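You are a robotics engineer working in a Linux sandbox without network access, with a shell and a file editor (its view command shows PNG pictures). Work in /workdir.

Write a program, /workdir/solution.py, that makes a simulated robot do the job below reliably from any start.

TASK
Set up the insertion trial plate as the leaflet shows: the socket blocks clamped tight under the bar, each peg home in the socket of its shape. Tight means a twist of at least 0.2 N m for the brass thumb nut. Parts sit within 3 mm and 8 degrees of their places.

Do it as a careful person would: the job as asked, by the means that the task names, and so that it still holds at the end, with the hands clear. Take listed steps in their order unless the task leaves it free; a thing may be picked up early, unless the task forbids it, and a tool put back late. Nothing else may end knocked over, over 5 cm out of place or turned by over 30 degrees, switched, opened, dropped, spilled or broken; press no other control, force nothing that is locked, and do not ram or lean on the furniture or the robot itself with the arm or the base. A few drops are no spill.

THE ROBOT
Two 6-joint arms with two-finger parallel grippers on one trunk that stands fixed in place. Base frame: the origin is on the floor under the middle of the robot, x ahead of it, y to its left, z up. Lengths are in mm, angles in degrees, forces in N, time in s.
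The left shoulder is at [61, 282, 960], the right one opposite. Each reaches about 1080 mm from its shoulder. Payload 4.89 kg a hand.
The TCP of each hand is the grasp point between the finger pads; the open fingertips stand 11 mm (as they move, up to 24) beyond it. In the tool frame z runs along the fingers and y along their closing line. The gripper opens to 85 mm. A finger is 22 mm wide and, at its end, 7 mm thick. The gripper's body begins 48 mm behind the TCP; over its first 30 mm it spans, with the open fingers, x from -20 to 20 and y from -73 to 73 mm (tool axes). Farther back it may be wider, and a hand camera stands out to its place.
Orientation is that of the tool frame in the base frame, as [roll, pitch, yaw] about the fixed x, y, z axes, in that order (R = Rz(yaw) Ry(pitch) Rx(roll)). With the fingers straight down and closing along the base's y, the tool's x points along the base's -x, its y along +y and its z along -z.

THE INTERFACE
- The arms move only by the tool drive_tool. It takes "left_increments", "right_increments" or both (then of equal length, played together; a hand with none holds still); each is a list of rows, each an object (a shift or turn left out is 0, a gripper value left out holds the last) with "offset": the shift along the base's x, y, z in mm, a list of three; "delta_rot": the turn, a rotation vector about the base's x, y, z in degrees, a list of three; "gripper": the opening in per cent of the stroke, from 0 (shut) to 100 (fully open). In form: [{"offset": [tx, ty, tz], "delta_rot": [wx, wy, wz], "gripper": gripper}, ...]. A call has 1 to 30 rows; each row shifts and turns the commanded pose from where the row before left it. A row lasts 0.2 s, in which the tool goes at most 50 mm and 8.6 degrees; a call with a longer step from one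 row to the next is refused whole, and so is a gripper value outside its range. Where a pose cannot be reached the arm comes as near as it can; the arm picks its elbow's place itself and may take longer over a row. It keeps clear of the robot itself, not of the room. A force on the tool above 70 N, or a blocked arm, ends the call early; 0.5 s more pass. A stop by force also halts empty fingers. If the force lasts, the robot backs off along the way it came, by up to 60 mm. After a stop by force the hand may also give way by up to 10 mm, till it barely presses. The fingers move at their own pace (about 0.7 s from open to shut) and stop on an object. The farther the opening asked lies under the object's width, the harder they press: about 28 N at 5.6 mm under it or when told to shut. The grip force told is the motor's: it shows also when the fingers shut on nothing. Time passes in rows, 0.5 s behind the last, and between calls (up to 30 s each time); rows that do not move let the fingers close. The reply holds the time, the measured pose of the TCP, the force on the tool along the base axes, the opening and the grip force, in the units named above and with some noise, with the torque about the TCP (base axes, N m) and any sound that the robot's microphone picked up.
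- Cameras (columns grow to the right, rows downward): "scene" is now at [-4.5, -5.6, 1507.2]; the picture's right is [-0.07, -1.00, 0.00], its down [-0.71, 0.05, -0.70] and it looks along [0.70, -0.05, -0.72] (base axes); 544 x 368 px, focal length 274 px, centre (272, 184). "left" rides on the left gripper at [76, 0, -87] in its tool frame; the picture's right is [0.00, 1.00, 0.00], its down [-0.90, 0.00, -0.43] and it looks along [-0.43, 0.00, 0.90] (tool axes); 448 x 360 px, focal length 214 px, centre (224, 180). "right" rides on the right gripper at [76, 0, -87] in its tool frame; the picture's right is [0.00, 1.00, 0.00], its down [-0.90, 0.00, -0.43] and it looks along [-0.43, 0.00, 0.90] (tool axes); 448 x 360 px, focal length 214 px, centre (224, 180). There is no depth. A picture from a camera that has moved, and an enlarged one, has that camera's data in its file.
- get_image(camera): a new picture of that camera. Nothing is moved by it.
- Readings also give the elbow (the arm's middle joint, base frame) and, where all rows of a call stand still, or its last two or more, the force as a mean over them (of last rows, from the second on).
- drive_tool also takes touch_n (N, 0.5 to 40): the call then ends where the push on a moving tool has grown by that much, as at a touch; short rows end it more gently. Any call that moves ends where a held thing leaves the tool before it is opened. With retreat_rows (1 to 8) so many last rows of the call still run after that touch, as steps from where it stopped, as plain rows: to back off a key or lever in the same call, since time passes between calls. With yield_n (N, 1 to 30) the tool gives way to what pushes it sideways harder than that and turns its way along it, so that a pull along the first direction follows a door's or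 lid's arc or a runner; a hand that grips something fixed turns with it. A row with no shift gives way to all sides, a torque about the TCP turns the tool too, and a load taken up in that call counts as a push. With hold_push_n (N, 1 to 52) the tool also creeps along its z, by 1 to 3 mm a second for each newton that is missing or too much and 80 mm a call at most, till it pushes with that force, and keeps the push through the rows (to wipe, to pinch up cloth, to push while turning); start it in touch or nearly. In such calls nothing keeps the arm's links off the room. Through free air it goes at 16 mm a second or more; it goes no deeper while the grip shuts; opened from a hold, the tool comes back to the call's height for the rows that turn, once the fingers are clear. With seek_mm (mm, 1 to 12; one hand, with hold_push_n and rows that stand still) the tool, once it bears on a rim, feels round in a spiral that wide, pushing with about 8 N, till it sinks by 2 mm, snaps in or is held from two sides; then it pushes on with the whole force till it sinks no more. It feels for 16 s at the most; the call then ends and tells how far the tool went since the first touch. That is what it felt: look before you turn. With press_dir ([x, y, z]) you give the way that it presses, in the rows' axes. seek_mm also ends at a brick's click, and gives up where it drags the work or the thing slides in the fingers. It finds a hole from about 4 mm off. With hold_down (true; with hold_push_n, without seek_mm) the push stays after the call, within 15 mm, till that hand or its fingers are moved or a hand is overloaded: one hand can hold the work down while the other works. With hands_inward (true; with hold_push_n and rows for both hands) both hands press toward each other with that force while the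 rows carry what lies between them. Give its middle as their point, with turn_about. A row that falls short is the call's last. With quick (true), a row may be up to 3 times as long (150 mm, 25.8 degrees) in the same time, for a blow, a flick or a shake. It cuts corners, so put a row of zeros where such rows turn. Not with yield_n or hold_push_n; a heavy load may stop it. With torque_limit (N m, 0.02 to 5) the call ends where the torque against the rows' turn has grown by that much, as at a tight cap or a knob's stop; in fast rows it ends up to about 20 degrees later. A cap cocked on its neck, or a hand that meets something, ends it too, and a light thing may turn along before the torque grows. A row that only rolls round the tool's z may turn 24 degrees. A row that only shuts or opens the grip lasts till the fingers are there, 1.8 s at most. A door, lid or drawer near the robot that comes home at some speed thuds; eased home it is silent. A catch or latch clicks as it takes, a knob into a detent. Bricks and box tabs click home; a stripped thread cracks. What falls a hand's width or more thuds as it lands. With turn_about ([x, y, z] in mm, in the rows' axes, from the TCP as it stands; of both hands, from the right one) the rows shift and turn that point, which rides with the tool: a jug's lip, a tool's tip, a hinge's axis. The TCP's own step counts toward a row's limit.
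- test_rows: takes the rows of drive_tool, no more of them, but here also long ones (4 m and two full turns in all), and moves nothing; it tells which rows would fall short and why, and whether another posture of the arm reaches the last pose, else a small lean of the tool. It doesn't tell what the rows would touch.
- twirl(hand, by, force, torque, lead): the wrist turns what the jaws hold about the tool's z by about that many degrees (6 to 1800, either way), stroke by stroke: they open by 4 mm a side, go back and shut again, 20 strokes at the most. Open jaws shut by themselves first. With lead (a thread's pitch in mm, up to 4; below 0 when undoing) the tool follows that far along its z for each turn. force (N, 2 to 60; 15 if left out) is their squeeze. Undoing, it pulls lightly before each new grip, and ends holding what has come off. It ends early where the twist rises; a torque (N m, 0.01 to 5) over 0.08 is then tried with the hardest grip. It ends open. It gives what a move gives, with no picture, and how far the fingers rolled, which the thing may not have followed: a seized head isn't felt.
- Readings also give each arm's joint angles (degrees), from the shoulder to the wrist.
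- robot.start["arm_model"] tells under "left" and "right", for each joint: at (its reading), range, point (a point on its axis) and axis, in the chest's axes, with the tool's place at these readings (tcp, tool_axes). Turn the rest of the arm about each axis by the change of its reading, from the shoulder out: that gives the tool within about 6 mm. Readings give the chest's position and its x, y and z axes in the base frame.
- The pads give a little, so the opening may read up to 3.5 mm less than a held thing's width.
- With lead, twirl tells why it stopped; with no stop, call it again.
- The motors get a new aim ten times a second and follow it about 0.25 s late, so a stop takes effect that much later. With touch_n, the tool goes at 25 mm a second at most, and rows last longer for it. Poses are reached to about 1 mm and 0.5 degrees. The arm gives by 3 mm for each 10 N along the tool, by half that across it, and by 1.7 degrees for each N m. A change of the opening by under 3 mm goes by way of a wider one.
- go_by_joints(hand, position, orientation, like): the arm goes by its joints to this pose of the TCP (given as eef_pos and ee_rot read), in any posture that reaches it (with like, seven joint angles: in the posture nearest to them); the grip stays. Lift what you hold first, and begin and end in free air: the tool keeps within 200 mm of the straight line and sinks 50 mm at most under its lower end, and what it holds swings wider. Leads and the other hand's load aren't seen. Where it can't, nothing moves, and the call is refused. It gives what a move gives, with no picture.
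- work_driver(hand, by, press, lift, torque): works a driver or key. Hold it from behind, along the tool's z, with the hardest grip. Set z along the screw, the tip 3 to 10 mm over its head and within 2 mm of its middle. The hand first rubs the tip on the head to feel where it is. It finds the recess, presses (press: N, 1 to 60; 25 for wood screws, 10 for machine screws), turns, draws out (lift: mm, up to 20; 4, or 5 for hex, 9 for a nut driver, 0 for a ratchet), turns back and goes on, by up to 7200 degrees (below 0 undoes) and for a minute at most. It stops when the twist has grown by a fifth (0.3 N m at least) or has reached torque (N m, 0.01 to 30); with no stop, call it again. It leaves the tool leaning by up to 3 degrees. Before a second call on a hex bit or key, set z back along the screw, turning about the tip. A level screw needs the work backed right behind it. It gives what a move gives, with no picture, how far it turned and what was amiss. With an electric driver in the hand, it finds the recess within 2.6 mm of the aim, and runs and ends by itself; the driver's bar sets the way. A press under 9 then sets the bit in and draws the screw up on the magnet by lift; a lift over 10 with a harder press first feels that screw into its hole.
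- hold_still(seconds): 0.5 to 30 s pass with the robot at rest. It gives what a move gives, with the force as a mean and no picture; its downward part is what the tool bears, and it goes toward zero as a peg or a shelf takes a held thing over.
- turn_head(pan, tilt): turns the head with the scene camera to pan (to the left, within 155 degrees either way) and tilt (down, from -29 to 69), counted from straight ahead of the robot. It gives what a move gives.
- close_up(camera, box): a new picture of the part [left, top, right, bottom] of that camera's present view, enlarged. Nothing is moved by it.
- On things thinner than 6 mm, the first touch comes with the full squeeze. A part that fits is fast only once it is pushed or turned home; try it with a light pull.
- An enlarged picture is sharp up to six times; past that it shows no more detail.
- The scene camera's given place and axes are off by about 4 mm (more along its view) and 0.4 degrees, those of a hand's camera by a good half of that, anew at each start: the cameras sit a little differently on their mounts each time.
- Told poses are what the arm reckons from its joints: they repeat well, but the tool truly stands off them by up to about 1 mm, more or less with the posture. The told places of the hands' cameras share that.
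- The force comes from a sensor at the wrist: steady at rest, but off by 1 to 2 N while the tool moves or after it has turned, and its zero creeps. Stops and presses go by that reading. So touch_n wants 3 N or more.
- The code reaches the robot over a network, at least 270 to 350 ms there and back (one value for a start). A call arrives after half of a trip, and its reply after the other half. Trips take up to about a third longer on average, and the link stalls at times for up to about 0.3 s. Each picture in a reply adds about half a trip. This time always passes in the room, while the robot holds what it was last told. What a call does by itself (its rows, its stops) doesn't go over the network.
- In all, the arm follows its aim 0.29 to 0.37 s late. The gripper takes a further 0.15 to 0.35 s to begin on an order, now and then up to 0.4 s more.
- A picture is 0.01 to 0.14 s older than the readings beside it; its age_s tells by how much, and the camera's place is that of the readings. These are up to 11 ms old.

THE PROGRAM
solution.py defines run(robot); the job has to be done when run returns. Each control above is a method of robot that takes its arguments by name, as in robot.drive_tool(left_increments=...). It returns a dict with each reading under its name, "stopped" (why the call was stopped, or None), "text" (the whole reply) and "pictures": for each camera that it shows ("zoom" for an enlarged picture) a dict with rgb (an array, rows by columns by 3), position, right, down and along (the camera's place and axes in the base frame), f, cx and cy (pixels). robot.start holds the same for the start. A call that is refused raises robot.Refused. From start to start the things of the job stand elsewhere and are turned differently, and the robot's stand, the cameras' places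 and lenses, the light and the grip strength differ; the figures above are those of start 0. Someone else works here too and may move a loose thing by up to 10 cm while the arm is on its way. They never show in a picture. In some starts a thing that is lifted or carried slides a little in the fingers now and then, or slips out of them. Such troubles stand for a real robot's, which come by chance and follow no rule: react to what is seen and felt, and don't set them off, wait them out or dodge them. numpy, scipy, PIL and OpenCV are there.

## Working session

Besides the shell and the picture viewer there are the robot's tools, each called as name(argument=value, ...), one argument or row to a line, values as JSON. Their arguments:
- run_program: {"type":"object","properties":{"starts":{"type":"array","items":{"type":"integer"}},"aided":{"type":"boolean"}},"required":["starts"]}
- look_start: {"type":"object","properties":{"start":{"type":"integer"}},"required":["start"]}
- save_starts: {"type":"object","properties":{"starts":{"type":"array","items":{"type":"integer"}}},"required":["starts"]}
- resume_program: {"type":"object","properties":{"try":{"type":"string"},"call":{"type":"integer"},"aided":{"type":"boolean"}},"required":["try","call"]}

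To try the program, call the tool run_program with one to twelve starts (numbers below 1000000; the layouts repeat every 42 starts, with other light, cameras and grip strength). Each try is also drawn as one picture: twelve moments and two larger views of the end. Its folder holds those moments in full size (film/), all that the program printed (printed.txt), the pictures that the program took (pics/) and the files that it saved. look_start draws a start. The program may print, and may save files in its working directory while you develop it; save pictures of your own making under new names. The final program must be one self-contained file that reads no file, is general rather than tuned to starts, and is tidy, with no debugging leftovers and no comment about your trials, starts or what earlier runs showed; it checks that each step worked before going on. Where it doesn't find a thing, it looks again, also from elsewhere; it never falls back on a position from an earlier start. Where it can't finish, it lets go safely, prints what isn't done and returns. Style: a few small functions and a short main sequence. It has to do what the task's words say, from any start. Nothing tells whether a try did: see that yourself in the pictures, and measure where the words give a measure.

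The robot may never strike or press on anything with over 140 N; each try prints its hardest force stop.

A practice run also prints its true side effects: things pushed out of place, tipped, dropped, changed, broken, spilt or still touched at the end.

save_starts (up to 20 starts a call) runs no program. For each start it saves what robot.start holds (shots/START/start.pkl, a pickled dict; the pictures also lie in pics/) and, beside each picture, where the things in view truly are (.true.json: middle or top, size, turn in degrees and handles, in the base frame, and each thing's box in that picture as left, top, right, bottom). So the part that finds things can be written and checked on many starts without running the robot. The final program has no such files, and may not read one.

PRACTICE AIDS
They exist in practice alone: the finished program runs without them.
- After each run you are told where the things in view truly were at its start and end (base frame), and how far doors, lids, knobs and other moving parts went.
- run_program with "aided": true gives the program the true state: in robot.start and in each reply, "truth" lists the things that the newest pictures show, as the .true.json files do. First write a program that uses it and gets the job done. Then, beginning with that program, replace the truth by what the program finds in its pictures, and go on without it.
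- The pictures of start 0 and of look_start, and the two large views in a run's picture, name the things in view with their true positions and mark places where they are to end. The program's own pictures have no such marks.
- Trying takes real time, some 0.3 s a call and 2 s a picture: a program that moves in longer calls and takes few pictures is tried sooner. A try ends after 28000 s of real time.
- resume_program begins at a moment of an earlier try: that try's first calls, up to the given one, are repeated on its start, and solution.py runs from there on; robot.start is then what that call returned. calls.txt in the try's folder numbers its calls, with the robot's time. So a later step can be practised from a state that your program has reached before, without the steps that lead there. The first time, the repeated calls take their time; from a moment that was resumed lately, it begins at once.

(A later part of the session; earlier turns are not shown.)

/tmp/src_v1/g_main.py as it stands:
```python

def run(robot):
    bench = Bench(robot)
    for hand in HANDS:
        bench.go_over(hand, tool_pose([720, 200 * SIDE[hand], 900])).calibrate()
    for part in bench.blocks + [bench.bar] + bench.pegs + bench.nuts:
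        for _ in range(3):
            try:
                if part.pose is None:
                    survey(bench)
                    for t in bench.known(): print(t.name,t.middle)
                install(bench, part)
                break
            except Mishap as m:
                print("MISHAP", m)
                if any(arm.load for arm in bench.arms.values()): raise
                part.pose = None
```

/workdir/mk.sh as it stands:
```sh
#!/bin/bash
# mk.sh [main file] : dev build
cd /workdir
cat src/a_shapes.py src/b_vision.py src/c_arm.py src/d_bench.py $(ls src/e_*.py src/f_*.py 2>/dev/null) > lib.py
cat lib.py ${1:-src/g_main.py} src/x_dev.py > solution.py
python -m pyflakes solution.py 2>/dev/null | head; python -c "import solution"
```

```bash
cd /workdir && cat src/f_work.py src/g_main.py src/x_dev.py src/x7.py
```

```text
# ------------------------------------------------------------------ handling parts

PUSH = {"hold_push_n": 10, "press_dir": [0, 0, -1]}


def look_at(arm, part, pose, margin, things):
    radius = np.linalg.norm(np.ptp(part.shape.corners, axis=0)) / 2
    return arm.look(part.shape.middle(pose), min(radius + margin, 150), things)


def look_again(bench, arm, part):
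    """Renews the pose of a loose part that should lie under the hand."""
    view = look_at(arm, part, part.pose, 22, bench.known(part))
    attitude = shift(-part.pose[:3, 3]) @ part.pose
    score, pose = find(part.shape, [view], bench.spots_around(part.middle, 10), [attitude])
    if score < GOOD_MATCH:
        raise Mishap(f"the {part.name} isn't where it was")
    part.pose = part.shape.nearest_twin(pose, part.pose)


def confirm(bench, arm, part):
    """Renews the pose of a part that should be just where it is thought to be."""
    score, pose = settle(part.shape, [look_at(arm, part, part.pose, 12, bench.known(part))], part.pose)
    if score < 0.7 * GOOD_MATCH:
        raise Mishap(f"the {part.name} isn't where it should be")
    part.pose = pose


def lower(arm, tool):
    """Goes down to this pose, which should be free."""
    stopped = arm.move([tool], 5, touch_n=7)
    if stopped and arm.tool[2, 3] > tool[2, 3] + 2.5:
        raise Mishap(f"the {arm.hand} hand was stopped: {stopped}")


def pick(bench, part, goals):
    """Takes up the part. Returns the arm, the part's next pose, and whether that is a goal."""
    for _ in range(3):
        planned, move = part.pose, plan_move(bench, part, goals)
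        if move is None:
            raise Mishap(f"no grasp takes the {part.name} where it has to go")
        hand, grasp, target, arrives = move
        arm = bench.go_over(hand, part.pose @ grasp.tool)
        look_again(bench, arm, part)
        if part.is_near(planned, 3, 4):
            break
    arm.set_opening(grasp.width + 2 * GAP)
    lower(arm, raised(part.pose @ grasp.tool, 32))
    confirm(bench, arm, part)
    lower(arm, part.pose @ grasp.tool)
    arm.set_opening(0)
    if not -(4.5 if part.upright else 11) < arm.opening - grasp.width < 2.5:
        arm.set_opening(grasp.width + 2 * GAP)
        raise Mishap(f"the fingers missed the {part.name}")
    arm.load, arm.load_pose, arm.load_width = part, inv(grasp.tool), arm.opening
    part.lose()
    return arm, target, arrives


def check_hold(bench, arm):
    """Renews the pose of the held part in the fingers, where it may have slid. Returns the view."""
    part, expected = arm.load, arm.tool @ arm.load_pose
    view = look_at(arm, part, expected, 25, bench.known(part.seat))
    pads = arm.tool @ shift(0, 0, 12)
    same = fit(part.shape, [view], arm.tool @ arm.load_pose, pads, (1.2, 0.6, 1.2, 0.4, 1.2, 0.4))
    slid = fit(part.shape, [view], arm.tool @ arm.load_pose, pads, (9, 0.6, 9, 0.4, 14, 0.4))
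    score, pose = slid if slid[0] > same[0] + 0.04 else same
    if score > 0.7 * GOOD_MATCH:
        arm.load_pose = inv(arm.tool) @ pose
    view.cover(part.shape.solids, arm.tool @ arm.load_pose)
    return view


def bring(bench, arm, target, height):
    """Takes the held part to this height over the target. Returns a view of both."""
    bench.travel(arm, target @ inv(arm.load_pose))
    check_hold(bench, arm)
    arm.load.last = raised(target, arm.load.thread)
    lower(arm, raised(target, height) @ inv(arm.load_pose))
    return check_hold(bench, arm)


def release(bench, arm, pose):
    arm.set_opening(arm.opening + 2 * GAP)
    arm.load.pose, arm.load = pose, None
    bench.go_over(arm.hand, arm.tool)


def put_down(bench, arm, target):
    part = arm.load
    bring(bench, arm, target, 9)
    arm.move([raised(target, -7) @ inv(arm.load_pose)], 2.5, touch_n=5)
    release(bench, arm, target)
    look_again(bench, arm, part)


def fit_in(bench, arm, target):
    """Pushes the held part into its seat; if it stays on the rim, it feels for the way in."""
    part, seat = arm.load, arm.load.seat
    view = bring(bench, arm, target, part.depth + 7)
    _, seen = fit(seat.shape, [view], seat.pose, shift(target[:3, 3]), (1.5, 1.5, 1, 0.1, 0.1, 0.6))
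    tool = raised(seen @ inv(seat.pose) @ target, part.thread) @ inv(arm.load_pose)
    arm.move([raised(tool, part.depth - part.thread + 3), tool], 2.5, touch_n=8)
    for options in (PUSH, PUSH | {"seek_mm": 3}):
        arm.drive(3 * STILL, **options)
        print("  inserted", part.name, (arm.tool - tool)[:3, 3], arm.force)
        if arm.tool[2, 3] < tool[2, 3] + 2.8:
            release(bench, arm, raised(target, part.thread))
            confirm(bench, arm, part)
            return
    raise Mishap(f"the {part.name} didn't go in")


def carry(bench, part, goals, deliver):
    """Takes the part to one of the goals, by way of the table if one grasp can't do it all."""
    for _ in range(4):
        arm, target, arrives = pick(bench, part, goals)
        print(part.name, arm.hand, "lean", lean_of(arm.tool), "to", target[:3, 3], arrives)
        (deliver if arrives else put_down)(bench, arm, target)
        if arrives:
            return
    raise Mishap(f"the {part.name} gets no nearer to its place")


def set_aside(bench, part):
    """Stands the part upright on a free spot."""
    carry(bench, part, Relief(bench.known()).stopovers(part.shape, [np.eye(4)]), put_down)


def let_go(bench, arm):
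    """Puts what the hand still holds down on a free spot."""
    if arm.load and arm.opening > arm.load_width / 2:
        relief, grasp = Relief(bench.known()), Grasp(inv(arm.load_pose), round(arm.opening))
        poses = relief.stopovers(arm.load.shape, [np.eye(4)] + arm.load.shape.fallen)
        costs = grasp_costs([grasp], poses)[:, 0, HANDS.index(arm.hand)]
        costs += [min(relief.cost(pose @ grasp.tool, grasp.width), 99) for pose in poses]
        put_down(bench, arm, poses[costs.argmin()])
    arm.load = None


# ------------------------------------------------------------------ the steps

SNUG, TIGHT = 0.1, (0.28, 0.25, 0.23)   # N m; a lesser twist is asked for only if the fingers slip


def calibrate(bench, hand):
    for x, y in ((720, 200), (660, 420), (760, 0)):
        if bench.go_over(hand, tool_pose([x, y * SIDE[hand], 900])).calibrate():
            return


def is_in_the_way(bench, part):
    """Whether a loose part is on the plate, or where the fingers go round a stud."""
    outline = apply(part.pose, part.shape.edges[:, :3])
    to_stud = min(np.linalg.norm(outline - nut.goal[:3, 3], axis=1).min() for nut in bench.nuts)
    return to_stud < 38 or bench.plate.distance(outline * [1, 1, 0] + (TABLE_Z + 3) * Z).min() < -1


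def install(bench, part):
    for other in bench.parts:
        if other.pose is not None and not other.home and is_in_the_way(bench, other):
            set_aside(bench, other)
    if not part.upright:
        set_aside(bench, part)
    carry(bench, part, [part.goal @ twin for twin in part.shape.twins], fit_in)
    if not part.home:
        raise Mishap(f"the {part.name} doesn't sit right")


def reach_for_nut(bench, nut):
    """Brings open fingers round the nut, with the tool as upright as the arm's reach allows."""
    hand = HANDS[int(nut.middle[1] < 0)]
    outward = unit((nut.middle - shoulder(hand)) * [1, 1, 0])
    for lean in range(16):
        tool = tool_pose(10 * Z, lean * np.cross(outward, Z)) @ shift(0, 0, 6 - lean / 2 - fingertip(25))
        if reachable(hand, shift(nut.pose[:3, 3]) @ tool):
            break
    arm = bench.go_over(hand, shift(nut.pose[:3, 3]) @ tool)
    arm.set_opening(25 + 2 * GAP)
    lower(arm, shift(nut.pose[:3, 3] + 25 * Z) @ tool)
    confirm(bench, arm, nut)
    lower(arm, shift(nut.pose[:3, 3]) @ tool)
    print("  nut lean", lean)
    return arm


def screw(arm, nut, by, torque):
    """Turns the nut on by so many degrees or till the torque. Returns how far, and whether it was reached."""
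    rolled, reached = arm.twirl(by, torque)
    nut.pose = raised(nut.pose, -min(THREAD_PITCH * rolled / 360, nut.pose[2, 3] - nut.goal[2, 3]))
    return rolled, reached


def run_down(bench, nut):
    """Turns the nut down to just above the bar."""
    def turns_left():
        return (nut.pose[2, 3] - nut.goal[2, 3] - 0.5) / THREAD_PITCH

    arm = reach_for_nut(bench, nut) if turns_left() > 0.1 else None
    while turns_left() > 0.1:
        rolled, reached = screw(arm, nut, 360 * min(turns_left(), 2), SNUG)
        if turns_left() > 1 and (reached or rolled < 6):
            raise Mishap(f"the {nut.name} doesn't turn freely")


def tighten(bench, nut, torque):
    """Returns how far the fingers turned till the nut held this torque, or None if it never did."""
    arm, total = reach_for_nut(bench, nut), 0
    for _ in range(3):
        rolled, reached = screw(arm, nut, 240, torque)
        total += rolled
        if reached and (rolled < 20 or torque == SNUG):
            return total
    return None


def clamp(bench):
    """One nut tightened alone would lever the bar up, so they take turns till neither gives."""
    left, right = bench.nuts
    for nut in (left, right):
        run_down(bench, nut)
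    tighten(bench, right, SNUG)
    slips, before = 0, None
    for nut in (left, right) * 4:
        turned = tighten(bench, nut, TIGHT[min(slips, len(TIGHT) - 1)])
        if None not in (before, turned) and turned < 30:
            bench.clamped = True
            return
        slips, before = slips + (turned is None), turned
    raise Mishap("the nuts don't get tight")


def undone(bench):
    """The steps still to do, in the leaflet's order, as (name, part)."""
    steps = [(f"fit the {part.name}", part) for part in bench.parts if not part.home]
    if not bench.clamped:
        steps.insert(sum(part not in bench.pegs for _, part in steps), ("tighten the nuts", None))
    return steps


def next_step(bench):
    part = undone(bench)[0][1]
    if part is None:
        clamp(bench)
    elif part.pose is not None and part.seat.pose is not None:
        install(bench, part)
    else:
        survey(bench)
        for t in bench.known(): print(t.name, t.middle)
        for thing in (part.seat, part):
            if thing.pose is None:
                raise Mishap(f"the {thing.name} isn't to be seen")


def recover(bench):
    """After a mishap the hands are emptied, and all that is loose is looked at anew."""
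    for arm in bench.arms.values():
        let_go(bench, arm)
    for part in bench.parts:
        if not part.home or (part in bench.blocks and not bench.bar.home):
            part.lose()
    survey(bench)


def run(robot):
    bench = Bench(robot)
    for hand in HANDS:
        calibrate(bench, hand)
    mishaps, step = 0, next_step
    while undone(bench) and mishaps < 12:
        try:
            step(bench)
            step = next_step
        except Mishap as mishap:
            print("MISHAP", mishap)
            mishaps, step = mishaps + 1, recover
    for hand in HANDS:
        bench.park(hand)
    print("NOT DONE" if undone(bench) else "ALL DONE", [name for name, _ in undone(bench)])

# ---- dev instrumentation
import pickle as _pk, time as _tm
np.set_printoptions(precision=2, suppress=True, linewidth=200)
_N=[0]; _LOG=[]
def _draw(view, items, text):
    im=view.rgb.astype(np.uint8).copy(); im[view.clear<140]//=2
    for shape,pose,c in items:
        p,n=visible_edges(shape,pose,view)
        for q in view.project(p[view.lookup(p)[2]]):
            if abs(q).max()<5000: cv2.circle(im,(int(q[0]*16),int(q[1]*16)),10,c,-1,cv2.LINE_AA,4)
    cv2.putText(im,text,(3,13),0,.45,(0,0,0),3); cv2.putText(im,text,(3,13),0,.45,(255,255,0),1)
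    _N[0]+=1; cv2.imwrite("d%03d.jpg"%_N[0],im[...,::-1]); return _N[0]
def _name(shape):
    for k,v in [*BLOCKS.items(),*PEGS.items(),("bar",BAR),("nut",NUT),("plate",PLATE),("holder",HOLDER)]:
        if v is shape: return k
_depth=[0]
def _wrap(fn):
    def inner(shape,views,*a,**k):
        _depth[0]+=1
        try: s,p=fn(shape,views,*a,**k)
        finally: _depth[0]-=1
        if _depth[0]==0:
            n=_draw(views[0],[(shape,p,(255,0,0))],"%d %s %s %.2f"%(_N[0]+1,fn.__name__,_name(shape),s))
            d="" if fn.__name__=="find" else "d %s %s"%((p-a[0])[:3,3],rotvec_between(a[0],p))
            print("   [%d] %s %s %.2f"%(n,fn.__name__,_name(shape),s),p[:3,3],rotvec_between(np.eye(4),p),d)
        return s,p
    return inner
fit,settle,find=_wrap(fit),_wrap(settle),_wrap(find)
class _Spy:
    def __init__(s,r):
        s._r=r; s.start=r.start; s.Refused=r.Refused; s.n=0
        if "left" not in r.start.get("pictures",{}):
            s.start=dict(r.hold_still(seconds=0.5)); s.start["pictures"]={h:r.get_image(camera=h)["pictures"][h] for h in HANDS}
    def __getattr__(s,k):
        f=getattr(s._r,k)
        def call(**a):
            r=f(**a); s.n+=1
            if k in("close_up","get_image"): _LOG.append((s.n,_N[0],a,r["pictures"],r.get("truth")))
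            h=a.get("hand") or ("left" if "left_increments" in a else "right" if "right_increments" in a else None)
            opt={x:y for x,y in a.items() if not x.endswith("increments")}
            if h and(opt or r.get("stopped") or 1):
                print("  #%d t%.0f %s %s"%(s.n,r["t"],k,opt),np.array(r[h+"_eef_pos"]),"F",np.array(r[h+"_force"]),"o",r[h+"_opening"],*(["STOP:",r["stopped"][:170]] if r.get("stopped") else []))
                if k!="drive_tool" or "seek_mm" in a: print("     ",[l for l in r["text"].split("\n") if not l.startswith(("left_","right_","chest","head","t:"))])
            for key in r:
                if "sound" in key or "heard" in key: print("  #%d"%s.n,key,r[key])
            return r
        return call
_run=run
import builtins as _b
_OUT=open("dev.txt","w") if __name__!="solution" else None
_KEY=[]
def print(*a):
    line=" ".join(str(x) for x in a); _OUT.write(line+"\n"); _OUT.flush()
    if line.startswith(("MISHAP","NOT DONE","ALL DONE","Not","Try","The ")): _KEY.append(line[:150])
def run(robot):
    t=_tm.process_time()
    try: _run(_Spy(robot))
    finally:
        _b.print("\n".join(_KEY[-10:]),"cpu %.0f s"%(_tm.process_time()-t)); _pk.dump(_LOG,open("log.pkl","wb"))

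def run(robot):
    global peg_spots
    bench = Bench(robot)
    for hand in HANDS:
        calibrate(bench, hand)
    survey(bench)
    rng=np.random.default_rng(int(abs(robot.start["left_eef_pos"][0]*10+robot.start["right_eef_pos"][1]*1000)))
    def truth(part):
        T=[e for e in _LOG if e[2]["camera"]=="scene" and "box" not in e[2]][-1][4]
        key=part.name.split()[0] if part.shape is not NUT else "nut"
        return [t for t in T if key in t["name"]]
    real=peg_spots
    def peg_spots(bench,views):
        return [np.array(t["centre"]) for p in bench.pegs if p.pose is None for t in truth(p)]
    order=list(rng.permutation([7,8,9,10,4,5,rng.integers(4),rng.integers(4)]))
    for k in order:
        part=bench.parts[k]
        if part.pose is None: continue
        try:
            arm,target,_=pick(bench,part,Relief(bench.known()).stopovers(part.shape,[np.eye(4)]))
            to=shift([rng.uniform(660,820),rng.uniform(-300,300),740]-target[:3,3])@target
            bench.travel(arm,to@inv(arm.load_pose))
            a=rng.uniform(0,6.3); v=rng.uniform(0,25); d=[v*np.cos(a),v*np.sin(a),0]
            arm.drive([{"offset":[0,0,-rng.uniform(0,25)],"gripper":100*(arm.opening+12)/85}]+[{"offset":d}]*3+STILL)
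            arm.load=None; part.last=raised(part.last,0)
            at=(arm.tool@arm.load_pose)[:3,3]
            for p in bench.parts:
                if p.pose is not None and np.linalg.norm((p.middle-at)[:2])<130: p.lose()
            head_views(bench)
            print("DROP",part.name,at.round(),[(t["centre"],t["yaw"],t["tilt"]) for t in truth(part)])
            survey(bench)
            if part.pose is None: print("RESULT",part.name,"notfound"); continue
            print("FOUND",part.name,part.middle,rotvec_between(np.eye(4),part.pose),part.upright)
            if not part.upright:
                set_aside(bench,part)
                print("RESULT",part.name,"stood" if part.upright else "stilldown")
            else: print("RESULT",part.name,"upright")
        except Mishap as m:
            print("RESULT",part.name,"mishap",m)
            try: recover(bench)
            except Mishap as m: print("RESULT recover failed",m); break
```

```bash
cd /workdir && ./mk.sh
```

```text
(no output)
```

run_program(
  starts=[46,48,51,44,47,52],
)

```text
start 46: the program ran to its end; ended at 1020 s after 363 calls; force stops 0; side effects: none; picture: runs/020_start46/film.png
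truly, at the start (base frame, mm): red socket block middle [757.0, 149.0, 757.0], turned -99.0 degrees; arch peg middle [892.0, -631.0, 770.0], turned 51.0 degrees; green socket block middle [869.0, 83.0, 757.0], turned -135.0 degrees; yellow socket block middle [800.0, 277.0, 757.0], turned -97.0 degrees; keystone peg middle [803.0, -322.0, 770.0], turned -88.0 degrees; purple socket block middle [738.0, 64.0, 757.0], turned -65.0 degrees; diamond peg middle [669.0, -428.0, 770.0], turned -91.0 degrees; clamp bar middle [759.0, -141.0, 760.0], turned -86.0 degrees; brass thumb nut middle [688.0, -195.0, 747.0], turned 3.0 degrees; brass thumb nut middle [823.0, -246.0, 747.0], turned 40.0 degrees
truly, at the end (base frame, mm): red socket block middle [891.0, -54.0, 763.0], turned -90.0 degrees; arch peg middle [892.0, -631.0, 770.0], turned 51.0 degrees; green socket block middle [891.0, -118.0, 763.0], turned -90.0 degrees; yellow socket block middle [891.0, -182.0, 763.0], turned -90.0 degrees; keystone peg middle [803.0, -322.0, 770.0], turned -88.0 degrees; purple socket block middle [891.0, -246.0, 763.0], turned -90.0 degrees; diamond peg middle [669.0, -428.0, 770.0], turned -91.0 degrees; clamp bar middle [914.0, -150.0, 783.0], turned -90.0 degrees; brass thumb nut middle [914.0, -4.0, 779.0], turned 142.0 degrees
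MISHAP the right hand was stopped: the grip shut on nothing
MISHAP the right hand was stopped: the grip shut on nothing
MISHAP the left nut isn't where it was
MISHAP the left nut isn't where it was
MISHAP the right hand was stopped: the grip shut on nothing
MISHAP the left nut isn't where it was
MISHAP the left nut isn't where it was
MISHAP the left nut isn't where it was
MISHAP the left nut isn't where it was
NOT DONE ['fit the left nut', 'tighten the nuts', 'fit the arch peg', 'fit the oval peg', 'fit the keystone peg', 'fit the diamond peg'] cpu 86 s

start 48: the program ran to its end; ended at 1134 s after 290 calls; force stops 0; side effects: none; picture: runs/020_start48/film.png
truly, at the start (base frame, mm): red socket block middle [717.0, 204.0, 757.0], turned -76.0 degrees; arch peg middle [849.0, -278.0, 770.0], turned -135.0 degrees; green socket block middle [718.0, 306.0, 757.0], turned -69.0 degrees; oval peg middle [780.0, -335.0, 774.0], turned -40.0 degrees; yellow socket block middle [821.0, 329.0, 757.0], turned -66.0 degrees; keystone peg middle [845.0, -150.0, 770.0], turned -7.0 degrees; purple socket block middle [732.0, 414.0, 757.0], turned -6.0 degrees; diamond peg middle [892.0, -187.0, 770.0], turned 47.0 degrees; clamp bar middle [671.0, -11.0, 760.0], turned -105.0 degrees; brass thumb nut middle [715.0, -314.0, 747.0], turned 13.0 degrees; brass thumb nut middle [762.0, -444.0, 747.0], turned 62.0 degrees; peg holder middle [780.0, -260.0, 749.0], turned -90.0 degrees
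truly, at the end (base frame, mm): red socket block middle [841.0, 146.0, 763.0], turned -91.0 degrees; arch peg middle [830.0, 146.0, 784.0], turned -90.0 degrees; green socket block middle [841.0, 82.0, 763.0], turned -91.0 degrees; oval peg middle [830.0, 82.0, 784.0], turned -90.0 degrees; yellow socket block middle [841.0, 18.0, 763.0], turned -90.0 degrees; keystone peg middle [830.0, 18.0, 784.0], turned -90.0 degrees; purple socket block middle [841.0, -46.0, 763.0], turned -90.0 degrees; diamond peg middle [830.0, -46.0, 784.0], turned 89.0 degrees; clamp bar middle [863.0, 50.0, 780.0], turned -90.0 degrees; brass thumb nut middle [864.0, -96.0, 779.0], turned 3.0 degrees; brass thumb nut middle [864.0, 196.0, 779.0], turned -79.0 degrees
ALL DONE [] cpu 83 s

start 51: the program ran to its end; ended at 1720 s after 860 calls; force stops 0; side effects: socket arch on the floor; picture: runs/020_start51/film.png
truly, at the start (base frame, mm): red socket block middle [924.0, 201.0, 757.0], turned -98.0 degrees; arch peg middle [778.0, -87.0, 770.0], turned -118.0 degrees; green socket block middle [715.0, 419.0, 757.0], turned 118.0 degrees; oval peg middle [793.0, -385.0, 774.0], turned -36.0 degrees; yellow socket block middle [1013.0, 377.0, 757.0], turned -176.0 degrees; keystone peg middle [791.0, 42.0, 770.0], turned -162.0 degrees; purple socket block middle [786.0, 212.0, 757.0], turned -166.0 degrees; diamond peg middle [881.0, 40.0, 776.0], turned -48.0 degrees; clamp bar middle [728.0, -1.0, 760.0], turned 90.0 degrees; brass thumb nut middle [775.0, -157.0, 747.0], turned 56.0 degrees; brass thumb nut middle [866.0, -175.0, 747.0], turned 158.0 degrees; peg holder middle [788.0, -310.0, 749.0], turned -86.0 degrees
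truly, at the end (base frame, mm): red socket block middle [500.0, 315.0, 17.0], turned -121.0 degrees; arch peg middle [778.0, -87.0, 770.0], turned -118.0 degrees; green socket block middle [715.0, 419.0, 757.0], turned 118.0 degrees; oval peg middle [793.0, -385.0, 774.0], turned -36.0 degrees; yellow socket block middle [1013.0, 377.0, 757.0], turned -176.0 degrees; keystone peg middle [791.0, 42.0, 770.0], turned -162.0 degrees; purple socket block middle [786.0, 212.0, 757.0], turned -166.0 degrees; diamond peg middle [881.0, 40.0, 776.0], turned -48.0 degrees; clamp bar middle [728.0, -1.0, 760.0], turned 90.0 degrees; brass thumb nut middle [775.0, -157.0, 747.0], turned 56.0 degrees
MISHAP the red block isn't to be seen
MISHAP the red block isn't to be seen
MISHAP the red block isn't to be seen
MISHAP the red block isn't to be seen
MISHAP the red block isn't to be seen
MISHAP the red block isn't to be seen
MISHAP the red block isn't to be seen
MISHAP the red block isn't to be seen
MISHAP the red block isn't to be seen
NOT DONE ['fit the red block', 'fit the green block', 'fit the yellow block', 'fit the purple block', 'fit the bar', 'fit the left nut', 'fit the righ cpu 76 s

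start 44: the program ran to its end; ended at 1153 s after 461 calls; force stops 0; side effects: none; picture: runs/020_start44/film.png
truly, at the start (base frame, mm): red socket block middle [667.0, 434.0, 757.0], turned -39.0 degrees; arch peg middle [649.0, -20.0, 770.0], turned -141.0 degrees; green socket block middle [803.0, 503.0, 757.0], turned 71.0 degrees; oval peg middle [905.0, -292.0, 774.0], turned -25.0 degrees; yellow socket block middle [936.0, 295.0, 757.0], turned -47.0 degrees; keystone peg middle [735.0, -143.0, 770.0], turned 92.0 degrees; purple socket block middle [903.0, 447.0, 757.0], turned 102.0 degrees; diamond peg middle [691.0, -274.0, 770.0], turned 61.0 degrees; clamp bar middle [680.0, 172.0, 760.0], turned -116.0 degrees; brass thumb nut middle [713.0, -12.0, 747.0], turned -24.0 degrees; brass thumb nut middle [648.0, -131.0, 747.0], turned -36.0 degrees
truly, at the end (base frame, mm): red socket block middle [841.0, 196.0, 763.0], turned -90.0 degrees; arch peg middle [649.0, -20.0, 770.0], turned -141.0 degrees; green socket block middle [841.0, 132.0, 763.0], turned -90.0 degrees; oval peg middle [905.0, -292.0, 774.0], turned -25.0 degrees; yellow socket block middle [841.0, 68.0, 763.0], turned -90.0 degrees; keystone peg middle [735.0, -143.0, 770.0], turned 92.0 degrees; purple socket block middle [841.0, 4.0, 763.0], turned -90.0 degrees; diamond peg middle [691.0, -274.0, 770.0], turned 61.0 degrees; clamp bar middle [697.0, 196.0, 752.0], turned -46.0 degrees; brass thumb nut middle [713.0, -12.0, 747.0], turned -24.0 degrees; brass thumb nut middle [648.0, -131.0, 747.0], turned -36.0 degrees
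MISHAP the left arm was stopped: stopped in row 15 (left hand): the held thing left the tool; the commanded pose is now the measured one
MISHAP no grasp takes the bar where it has to go
MISHAP no grasp takes the bar where it has to go
MISHAP no grasp takes the bar where it has to go
MISHAP no grasp takes the bar where it has to go
MISHAP no grasp takes the bar where it has to go
MISHAP no grasp takes the bar where it has to go
MISHAP no grasp takes the bar where it has to go
MISHAP no grasp takes the bar where it has to go
NOT DONE ['fit the bar', 'fit the left nut', 'fit the right nut', 'tighten the nuts', 'fit the arch peg', 'fit the oval peg', 'fit the keystone peg',  cpu 168 s

start 47: the program ran to its end; ended at 901 s after 382 calls; force stops 0; side effects: none; picture: runs/020_start47/film.png
truly, at the start (base frame, mm): red socket block middle [724.0, 158.0, 757.0], turned -145.0 degrees; arch peg middle [852.0, -275.0, 770.0], turned 171.0 degrees; green socket block middle [895.0, 158.0, 757.0], turned 68.0 degrees; oval peg middle [763.0, -514.0, 774.0], turned -50.0 degrees; yellow socket block middle [740.0, -31.0, 757.0], turned -87.0 degrees; keystone peg middle [925.0, -284.0, 770.0], turned 143.0 degrees; purple socket block middle [670.0, 331.0, 757.0], turned -152.0 degrees; diamond peg middle [736.0, -138.0, 770.0], turned 11.0 degrees; clamp bar middle [945.0, -68.0, 760.0], turned 101.0 degrees; brass thumb nut middle [671.0, -228.0, 747.0], turned 38.0 degrees; brass thumb nut middle [693.0, -350.0, 747.0], turned 45.0 degrees; peg holder middle [776.0, -440.0, 749.0], turned -100.0 degrees
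truly, at the end (base frame, mm): red socket block middle [724.0, 158.0, 757.0], turned -145.0 degrees; arch peg middle [620.0, 221.0, 770.0], turned 150.0 degrees; green socket block middle [895.0, 158.0, 757.0], turned 68.0 degrees; oval peg middle [763.0, -514.0, 774.0], turned -50.0 degrees; yellow socket block middle [740.0, -31.0, 757.0], turned -87.0 degrees; keystone peg middle [925.0, -284.0, 770.0], turned 143.0 degrees; purple socket block middle [670.0, 331.0, 757.0], turned -152.0 degrees; diamond peg middle [736.0, -138.0, 770.0], turned 11.0 degrees; clamp bar middle [945.0, -68.0, 760.0], turned 101.0 degrees; brass thumb nut middle [671.0, -228.0, 747.0], turned 38.0 degrees; brass thumb nut middle [693.0, -350.0, 747.0], turned 45.0 degrees
MISHAP the keystone peg isn't where it was
MISHAP the keystone peg isn't where it was
MISHAP the keystone peg isn't where it was
MISHAP the keystone peg isn't where it was
MISHAP the keystone peg isn't where it was
MISHAP the keystone peg isn't where it was
MISHAP the keystone peg isn't where it was
MISHAP the keystone peg isn't where it was
MISHAP the keystone peg isn't where it was
NOT DONE ['fit the red block', 'fit the green block', 'fit the yellow block', 'fit the purple block', 'fit the bar', 'fit the left nut', 'fit the righ cpu 106 s

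start 52: the program ran to its end; ended at 1489 s after 404 calls; force stops 0; side effects: none; picture: runs/020_start52/film.png
truly, at the start (base frame, mm): red socket block middle [641.0, 246.0, 757.0], turned -121.0 degrees; arch peg middle [632.0, -271.0, 770.0], turned 157.0 degrees; green socket block middle [918.0, 315.0, 757.0], turned -167.0 degrees; oval peg middle [756.0, -258.0, 774.0], turned -53.0 degrees; yellow socket block middle [725.0, 459.0, 757.0], turned -47.0 degrees; keystone peg middle [882.0, -114.0, 770.0], turned 89.0 degrees; purple socket block middle [647.0, 397.0, 757.0], turned 3.0 degrees; diamond peg middle [769.0, 134.0, 770.0], turned -59.0 degrees; clamp bar middle [717.0, 142.0, 760.0], turned -91.0 degrees; brass thumb nut middle [628.0, 127.0, 747.0], turned 89.0 degrees; brass thumb nut middle [972.0, -215.0, 747.0], turned 39.0 degrees; peg holder middle [773.0, -185.0, 749.0], turned -103.0 degrees
truly, at the end (base frame, mm): red socket block middle [841.0, 196.0, 763.0], turned -91.0 degrees; arch peg middle [830.0, 196.0, 784.0], turned -90.0 degrees; green socket block middle [841.0, 132.0, 763.0], turned -90.0 degrees; oval peg middle [792.0, -253.0, 758.0], turned -81.0 degrees; yellow socket block middle [841.0, 68.0, 763.0], turned -90.0 degrees; keystone peg middle [882.0, -114.0, 770.0], turned 89.0 degrees; purple socket block middle [841.0, 4.0, 763.0], turned -90.0 degrees; diamond peg middle [769.0, 134.0, 770.0], turned -59.0 degrees; clamp bar middle [863.0, 100.0, 780.0], turned -90.0 degrees; brass thumb nut middle [864.0, -46.0, 779.0], turned 43.0 degrees
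MISHAP no grasp takes the oval peg where it has to go
MISHAP no grasp takes the oval peg where it has to go
MISHAP no grasp takes the oval peg where it has to go
MISHAP no grasp takes the oval peg where it has to go
MISHAP no grasp takes the oval peg where it has to go
MISHAP no grasp takes the oval peg where it has to go
MISHAP no grasp takes the oval peg where it has to go
MISHAP no grasp takes the oval peg where it has to go
MISHAP no grasp takes the oval peg where it has to go
NOT DONE ['fit the oval peg', 'fit the keystone peg', 'fit the diamond peg'] cpu 121 s
```

```bash
cd /workdir && for s in 46 51 44 47 52 48; do echo == $s; grep -n "MISHAP\|STOP" runs/020_start$s/dev.txt | cut -c1-210 | head -14; done; cat tools/d.py
```

```text
== 46
119:  #89 t208 drive_tool {'touch_n': 5} [668.5 179.6 776.4] F [-0.1  0.1  0. ] o 40.0 STOP: stopped in row 7 (left hand): the force on the tool changed by as much as was asked; the commanded pose now lies on t
140:  #106 t248 drive_tool {'touch_n': 8} [ 881.2 -182.2  785.2] F [ 0.5 -0.3 -1.7] o 40.0 STOP: stopped in row 6 (right hand): the force on the tool changed by as much as was asked; the commanded pose now lies
155:  #119 t276 drive_tool {} [778.2 -40.6 867.7] F [ 0.5 -0.4 -0.3] o 0.0 STOP: stopped in row 8 (right hand): the held thing left the tool; the commanded pose is now the measured one
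156:MISHAP the right arm was stopped: stopped in row 8 (right hand): the held thing left the tool; the commanded pose is now the measured one
281:  #227 t644 twirl {'hand': 'right', 'by': 720.0, 'torque': 0.1, 'lead': 1.0} [911.5  -6.8 815.1] F [-0.8 -0.7 -0.4] o 0.0 STOP: the grip shut on nothing
283:MISHAP the right hand was stopped: the grip shut on nothing
299:  #242 t717 twirl {'hand': 'right', 'by': 720.0, 'torque': 0.1, 'lead': 1.0} [907.1  -6.4 813.2] F [ 0.3 -0.3  0.2] o 0.0 STOP: the grip shut on nothing
301:MISHAP the right hand was stopped: the grip shut on nothing
317:  #257 t801 twirl {'hand': 'right', 'by': 720.0, 'torque': 0.1, 'lead': 1.0} [910.9  -5.7 812.2] F [-0.7  0.2 -1.2] o 0.0 STOP: the grip shut on nothing
319:MISHAP the right hand was stopped: the grip shut on nothing
335:  #272 t831 twirl {'hand': 'right', 'by': 720.0, 'torque': 0.1, 'lead': 1.0} [910.2  -7.4 812. ] F [-1.1 -0.3  0. ] o 0.0 STOP: the grip shut on nothing
337:MISHAP the right hand was stopped: the grip shut on nothing
351:MISHAP the left nut isn't where it was
364:MISHAP the left nut isn't where it was
== 51
88:  #62 t168 drive_tool {'touch_n': 5} [608.4 199.7 774.9] F [-0.6 -0.2 -1.7] o 40.1 STOP: stopped in row 7 (left hand): the force on the tool changed by as much as was asked; the commanded pose now lies on th
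94:MISHAP the red block isn't where it was
155:MISHAP the red block isn't to be seen
215:MISHAP the red block isn't to be seen
275:MISHAP the red block isn't to be seen
335:MISHAP the red block isn't to be seen
395:MISHAP the red block isn't to be seen
455:MISHAP the red block isn't to be seen
515:MISHAP the red block isn't to be seen
575:MISHAP the red block isn't to be seen
635:MISHAP the red block isn't to be seen
695:MISHAP the red block isn't to be seen
755:MISHAP the red block isn't to be seen
== 44
169:MISHAP the bar didn't go in
176:  #129 t361 drive_tool {'touch_n': 5} [620.7 320.6 788.3] F [-0.4  0.3 -1. ] o 14.9 STOP: stopped in row 6 (left hand): the force on the tool changed by as much as was asked; the commanded pose now lies on 
226:MISHAP the bar didn't go in
233:  #176 t514 drive_tool {'touch_n': 5} [622.2 320.3 788.5] F [ 0.7  0.7 -2.1] o 14.9 STOP: stopped in row 5 (left hand): the force on the tool changed by as much as was asked; the commanded pose now lies on 
270:  #212 t588 drive_tool {} [662.6 283.  882.2] F [ 0.   0.8 -0.3] o 0.0 STOP: stopped in row 7 (left hand): the held thing left the tool; the commanded pose is now the measured one
271:MISHAP the left arm was stopped: stopped in row 7 (left hand): the held thing left the tool; the commanded pose is now the measured one
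305:  #245 t659 drive_tool {} [811.8 147.6 881.8] F [-2.8  4.3  0.4] o 0.0 STOP: stopped in row 15 (left hand): the held thing left the tool; the commanded pose is now the measured one
306:MISHAP the left arm was stopped: stopped in row 15 (left hand): the held thing left the tool; the commanded pose is now the measured one
338:MISHAP no grasp takes the bar where it has to go
369:MISHAP no grasp takes the bar where it has to go
394:MISHAP no grasp takes the bar where it has to go
419:MISHAP no grasp takes the bar where it has to go
444:MISHAP no grasp takes the bar where it has to go
469:MISHAP no grasp takes the bar where it has to go
== 47
98:  #66 t173 drive_tool {'touch_n': 5} [612.7 208.  806.3] F [ 0.5  0.9 -0.1] o 17.2 STOP: stopped in row 7 (right hand): the force on the tool changed by as much as was asked; the commanded pose now lies on t
105:MISHAP the keystone peg isn't where it was
136:MISHAP the keystone peg isn't where it was
177:MISHAP the keystone peg isn't where it was
204:MISHAP the keystone peg isn't where it was
231:MISHAP the keystone peg isn't where it was
258:MISHAP the keystone peg isn't where it was
285:MISHAP the keystone peg isn't where it was
312:MISHAP the keystone peg isn't where it was
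339:MISHAP the keystone peg isn't where it was
366:MISHAP the keystone peg isn't where it was
393:MISHAP the keystone peg isn't where it was
420:MISHAP the keystone peg isn't where it was
== 52
221:  #158 t419 drive_tool {'touch_n': 5} [ 616.5 -182.4  767.4] F [-0.5 -0.1  0.9] o 24.8 STOP: stopped in row 7 (right hand): the force on the tool changed by as much as was asked; the commanded pose now lies
235:  #171 t451 drive_tool {} [675.8 -81.8 859.6] F [-0.4 -1.7  0.6] o 0.0 STOP: stopped in row 8 (left hand): the held thing left the tool; the commanded pose is now the measured one
236:MISHAP the left arm was stopped: stopped in row 8 (left hand): the held thing left the tool; the commanded pose is now the measured one
330:  #246 t921 twirl {'hand': 'right', 'by': 240.0, 'torque': 0.1, 'lead': 1.0} [863.8 -46.  800.7] F [ 1.4 -1.2  0. ] o 37.6 STOP: the twist at the wrist rose to the torque asked for
342:  #255 t986 twirl {'hand': 'left', 'by': 240.0, 'torque': 0.28, 'lead': 1.0} [863.9 245.9 800.5] F [-0.1  0.4  0.3] o 37.6 STOP: the twist at the wrist rose to the torque asked for
344:  #256 t999 twirl {'hand': 'left', 'by': 240.0, 'torque': 0.28, 'lead': 1.0} [863.9 245.9 800.6] F [ 0.   0.  -0.2] o 37.2 STOP: the twist at the wrist rose to the torque asked for
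354:  #264 t1047 twirl {'hand': 'right', 'by': 240.0, 'torque': 0.28, 'lead': 1.0} [863.3 -46.3 799.7] F [ 1.3 -0.8 -0.5] o 37.6 STOP: the twist at the wrist rose to the torque asked for
356:  #265 t1060 twirl {'hand': 'right', 'by': 240.0, 'torque': 0.28, 'lead': 1.0} [863.3 -46.4 799.8] F [ 1.4 -1.1 -0.4] o 37.6 STOP: the twist at the wrist rose to the torque asked for
366:  #273 t1093 twirl {'hand': 'left', 'by': 240.0, 'torque': 0.28, 'lead': 1.0} [862.7 246.  800.2] F [-0.1 -0.4 -0.3] o 37.6 STOP: the twist at the wrist rose to the torque asked for
399:  #299 t1155 drive_tool {} [ 773.1 -147.2  894.9] F [-0.6 -2.   0.4] o 0.0 STOP: stopped in row 7 (left hand): the held thing left the tool; the commanded pose is now the measured one
400:MISHAP the left arm was stopped: stopped in row 7 (left hand): the held thing left the tool; the commanded pose is now the measured one
429:MISHAP no grasp takes the oval peg where it has to go
437:MISHAP no grasp takes the oval peg where it has to go
446:MISHAP no grasp takes the oval peg where it has to go
== 48
148:  #109 t264 drive_tool {'touch_n': 8} [828.7 -46.4 784.9] F [-1.2 -0.3  0.3] o 40.0 STOP: stopped in row 8 (left hand): the force on the tool changed by as much as was asked; the commanded pose now lies on 
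196:  #145 t384 drive_tool {'touch_n': 8} [856.7 191.1 807.5] F [0.  0.3 0.7] o 25.2 STOP: stopped in row 9 (right hand): the force on the tool changed by as much as was asked; the commanded pose now lies on th
258:  #192 t791 twirl {'hand': 'right', 'by': 240.0, 'torque': 0.1, 'lead': 1.0} [864.4 -96.2 800.2] F [ 0.7  0.3 -0.2] o 37.6 STOP: the twist at the wrist rose to the torque asked for
270:  #201 t858 twirl {'hand': 'left', 'by': 240.0, 'torque': 0.28, 'lead': 1.0} [864.7 195.6 801.6] F [-0.1  1.2 -0.6] o 37.6 STOP: the twist at the wrist rose to the torque asked for
272:  #202 t872 twirl {'hand': 'left', 'by': 240.0, 'torque': 0.28, 'lead': 1.0} [864.7 195.5 801.5] F [ 0.   1.3 -0.3] o 37.6 STOP: the twist at the wrist rose to the torque asked for
282:  #210 t909 twirl {'hand': 'right', 'by': 240.0, 'torque': 0.28, 'lead': 1.0} [864.3 -96.2 798.7] F [-1.1  0.2 -0.9] o 37.6 STOP: the twist at the wrist rose to the torque asked for
284:  #211 t922 twirl {'hand': 'right', 'by': 240.0, 'torque': 0.28, 'lead': 1.0} [864.4 -96.3 798.8] F [-1.3  0.7 -0.3] o 37.2 STOP: the twist at the wrist rose to the torque asked for
294:  #219 t956 twirl {'hand': 'left', 'by': 240.0, 'torque': 0.28, 'lead': 1.0} [863.7 196.  800.6] F [ 0.   0.7 -0.3] o 37.2 STOP: the twist at the wrist rose to the torque asked for
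import sys,pickle,glob,time
sys.path.insert(0,'/workdir')
import numpy as np, cv2
from lib import *
np.set_printoptions(precision=2,suppress=True,linewidth=160)
def logs(pat='runs/00[89]_start*'):
    for d in sorted(glob.glob('/workdir/'+pat)):
        yield d.split('start')[-1], pickle.load(open(d+'/log.pkl','rb'))
def draw(view,items,img=None,k=1):
    im=view.rgb.astype(np.uint8).copy() if img is None else img
    if img is None and k!=1: im=cv2.resize(im,None,fx=k,fy=k,interpolation=cv2.INTER_CUBIC)
    for shape,pose,*c in items:
        p,n=visible_edges(shape,pose,view)
        for q in (view.project(p)+.5)*k-.5:
            if abs(q).max()<5000: cv2.circle(im,(int(q[0]*16),int(q[1]*16)),10,c[0] if c else (255,0,0),-1,cv2.LINE_AA,4)
    return im
def label(im,t):
    im=np.ascontiguousarray(im); cv2.putText(im,t,(3,13),0,.45,(0,0,0),3); cv2.putText(im,t,(3,13),0,.45,(255,255,0),1); return im
def sheet(ims,cols,out,scale=1):
    h=max(i.shape[0] for i in ims);w=max(i.shape[1] for i in ims)
    rows=-(-len(ims)//cols);S=np.zeros((rows*h,cols*w,3),np.uint8)
    for k,i in enumerate(ims): S[k//cols*h:k//cols*h+i.shape[0],k%cols*w:k%cols*w+i.shape[1]]=i
    if scale!=1: S=cv2.resize(S,None,fx=scale,fy=scale,interpolation=cv2.INTER_AREA)
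    cv2.imwrite('/workdir/pics/'+out,S[...,::-1])
```

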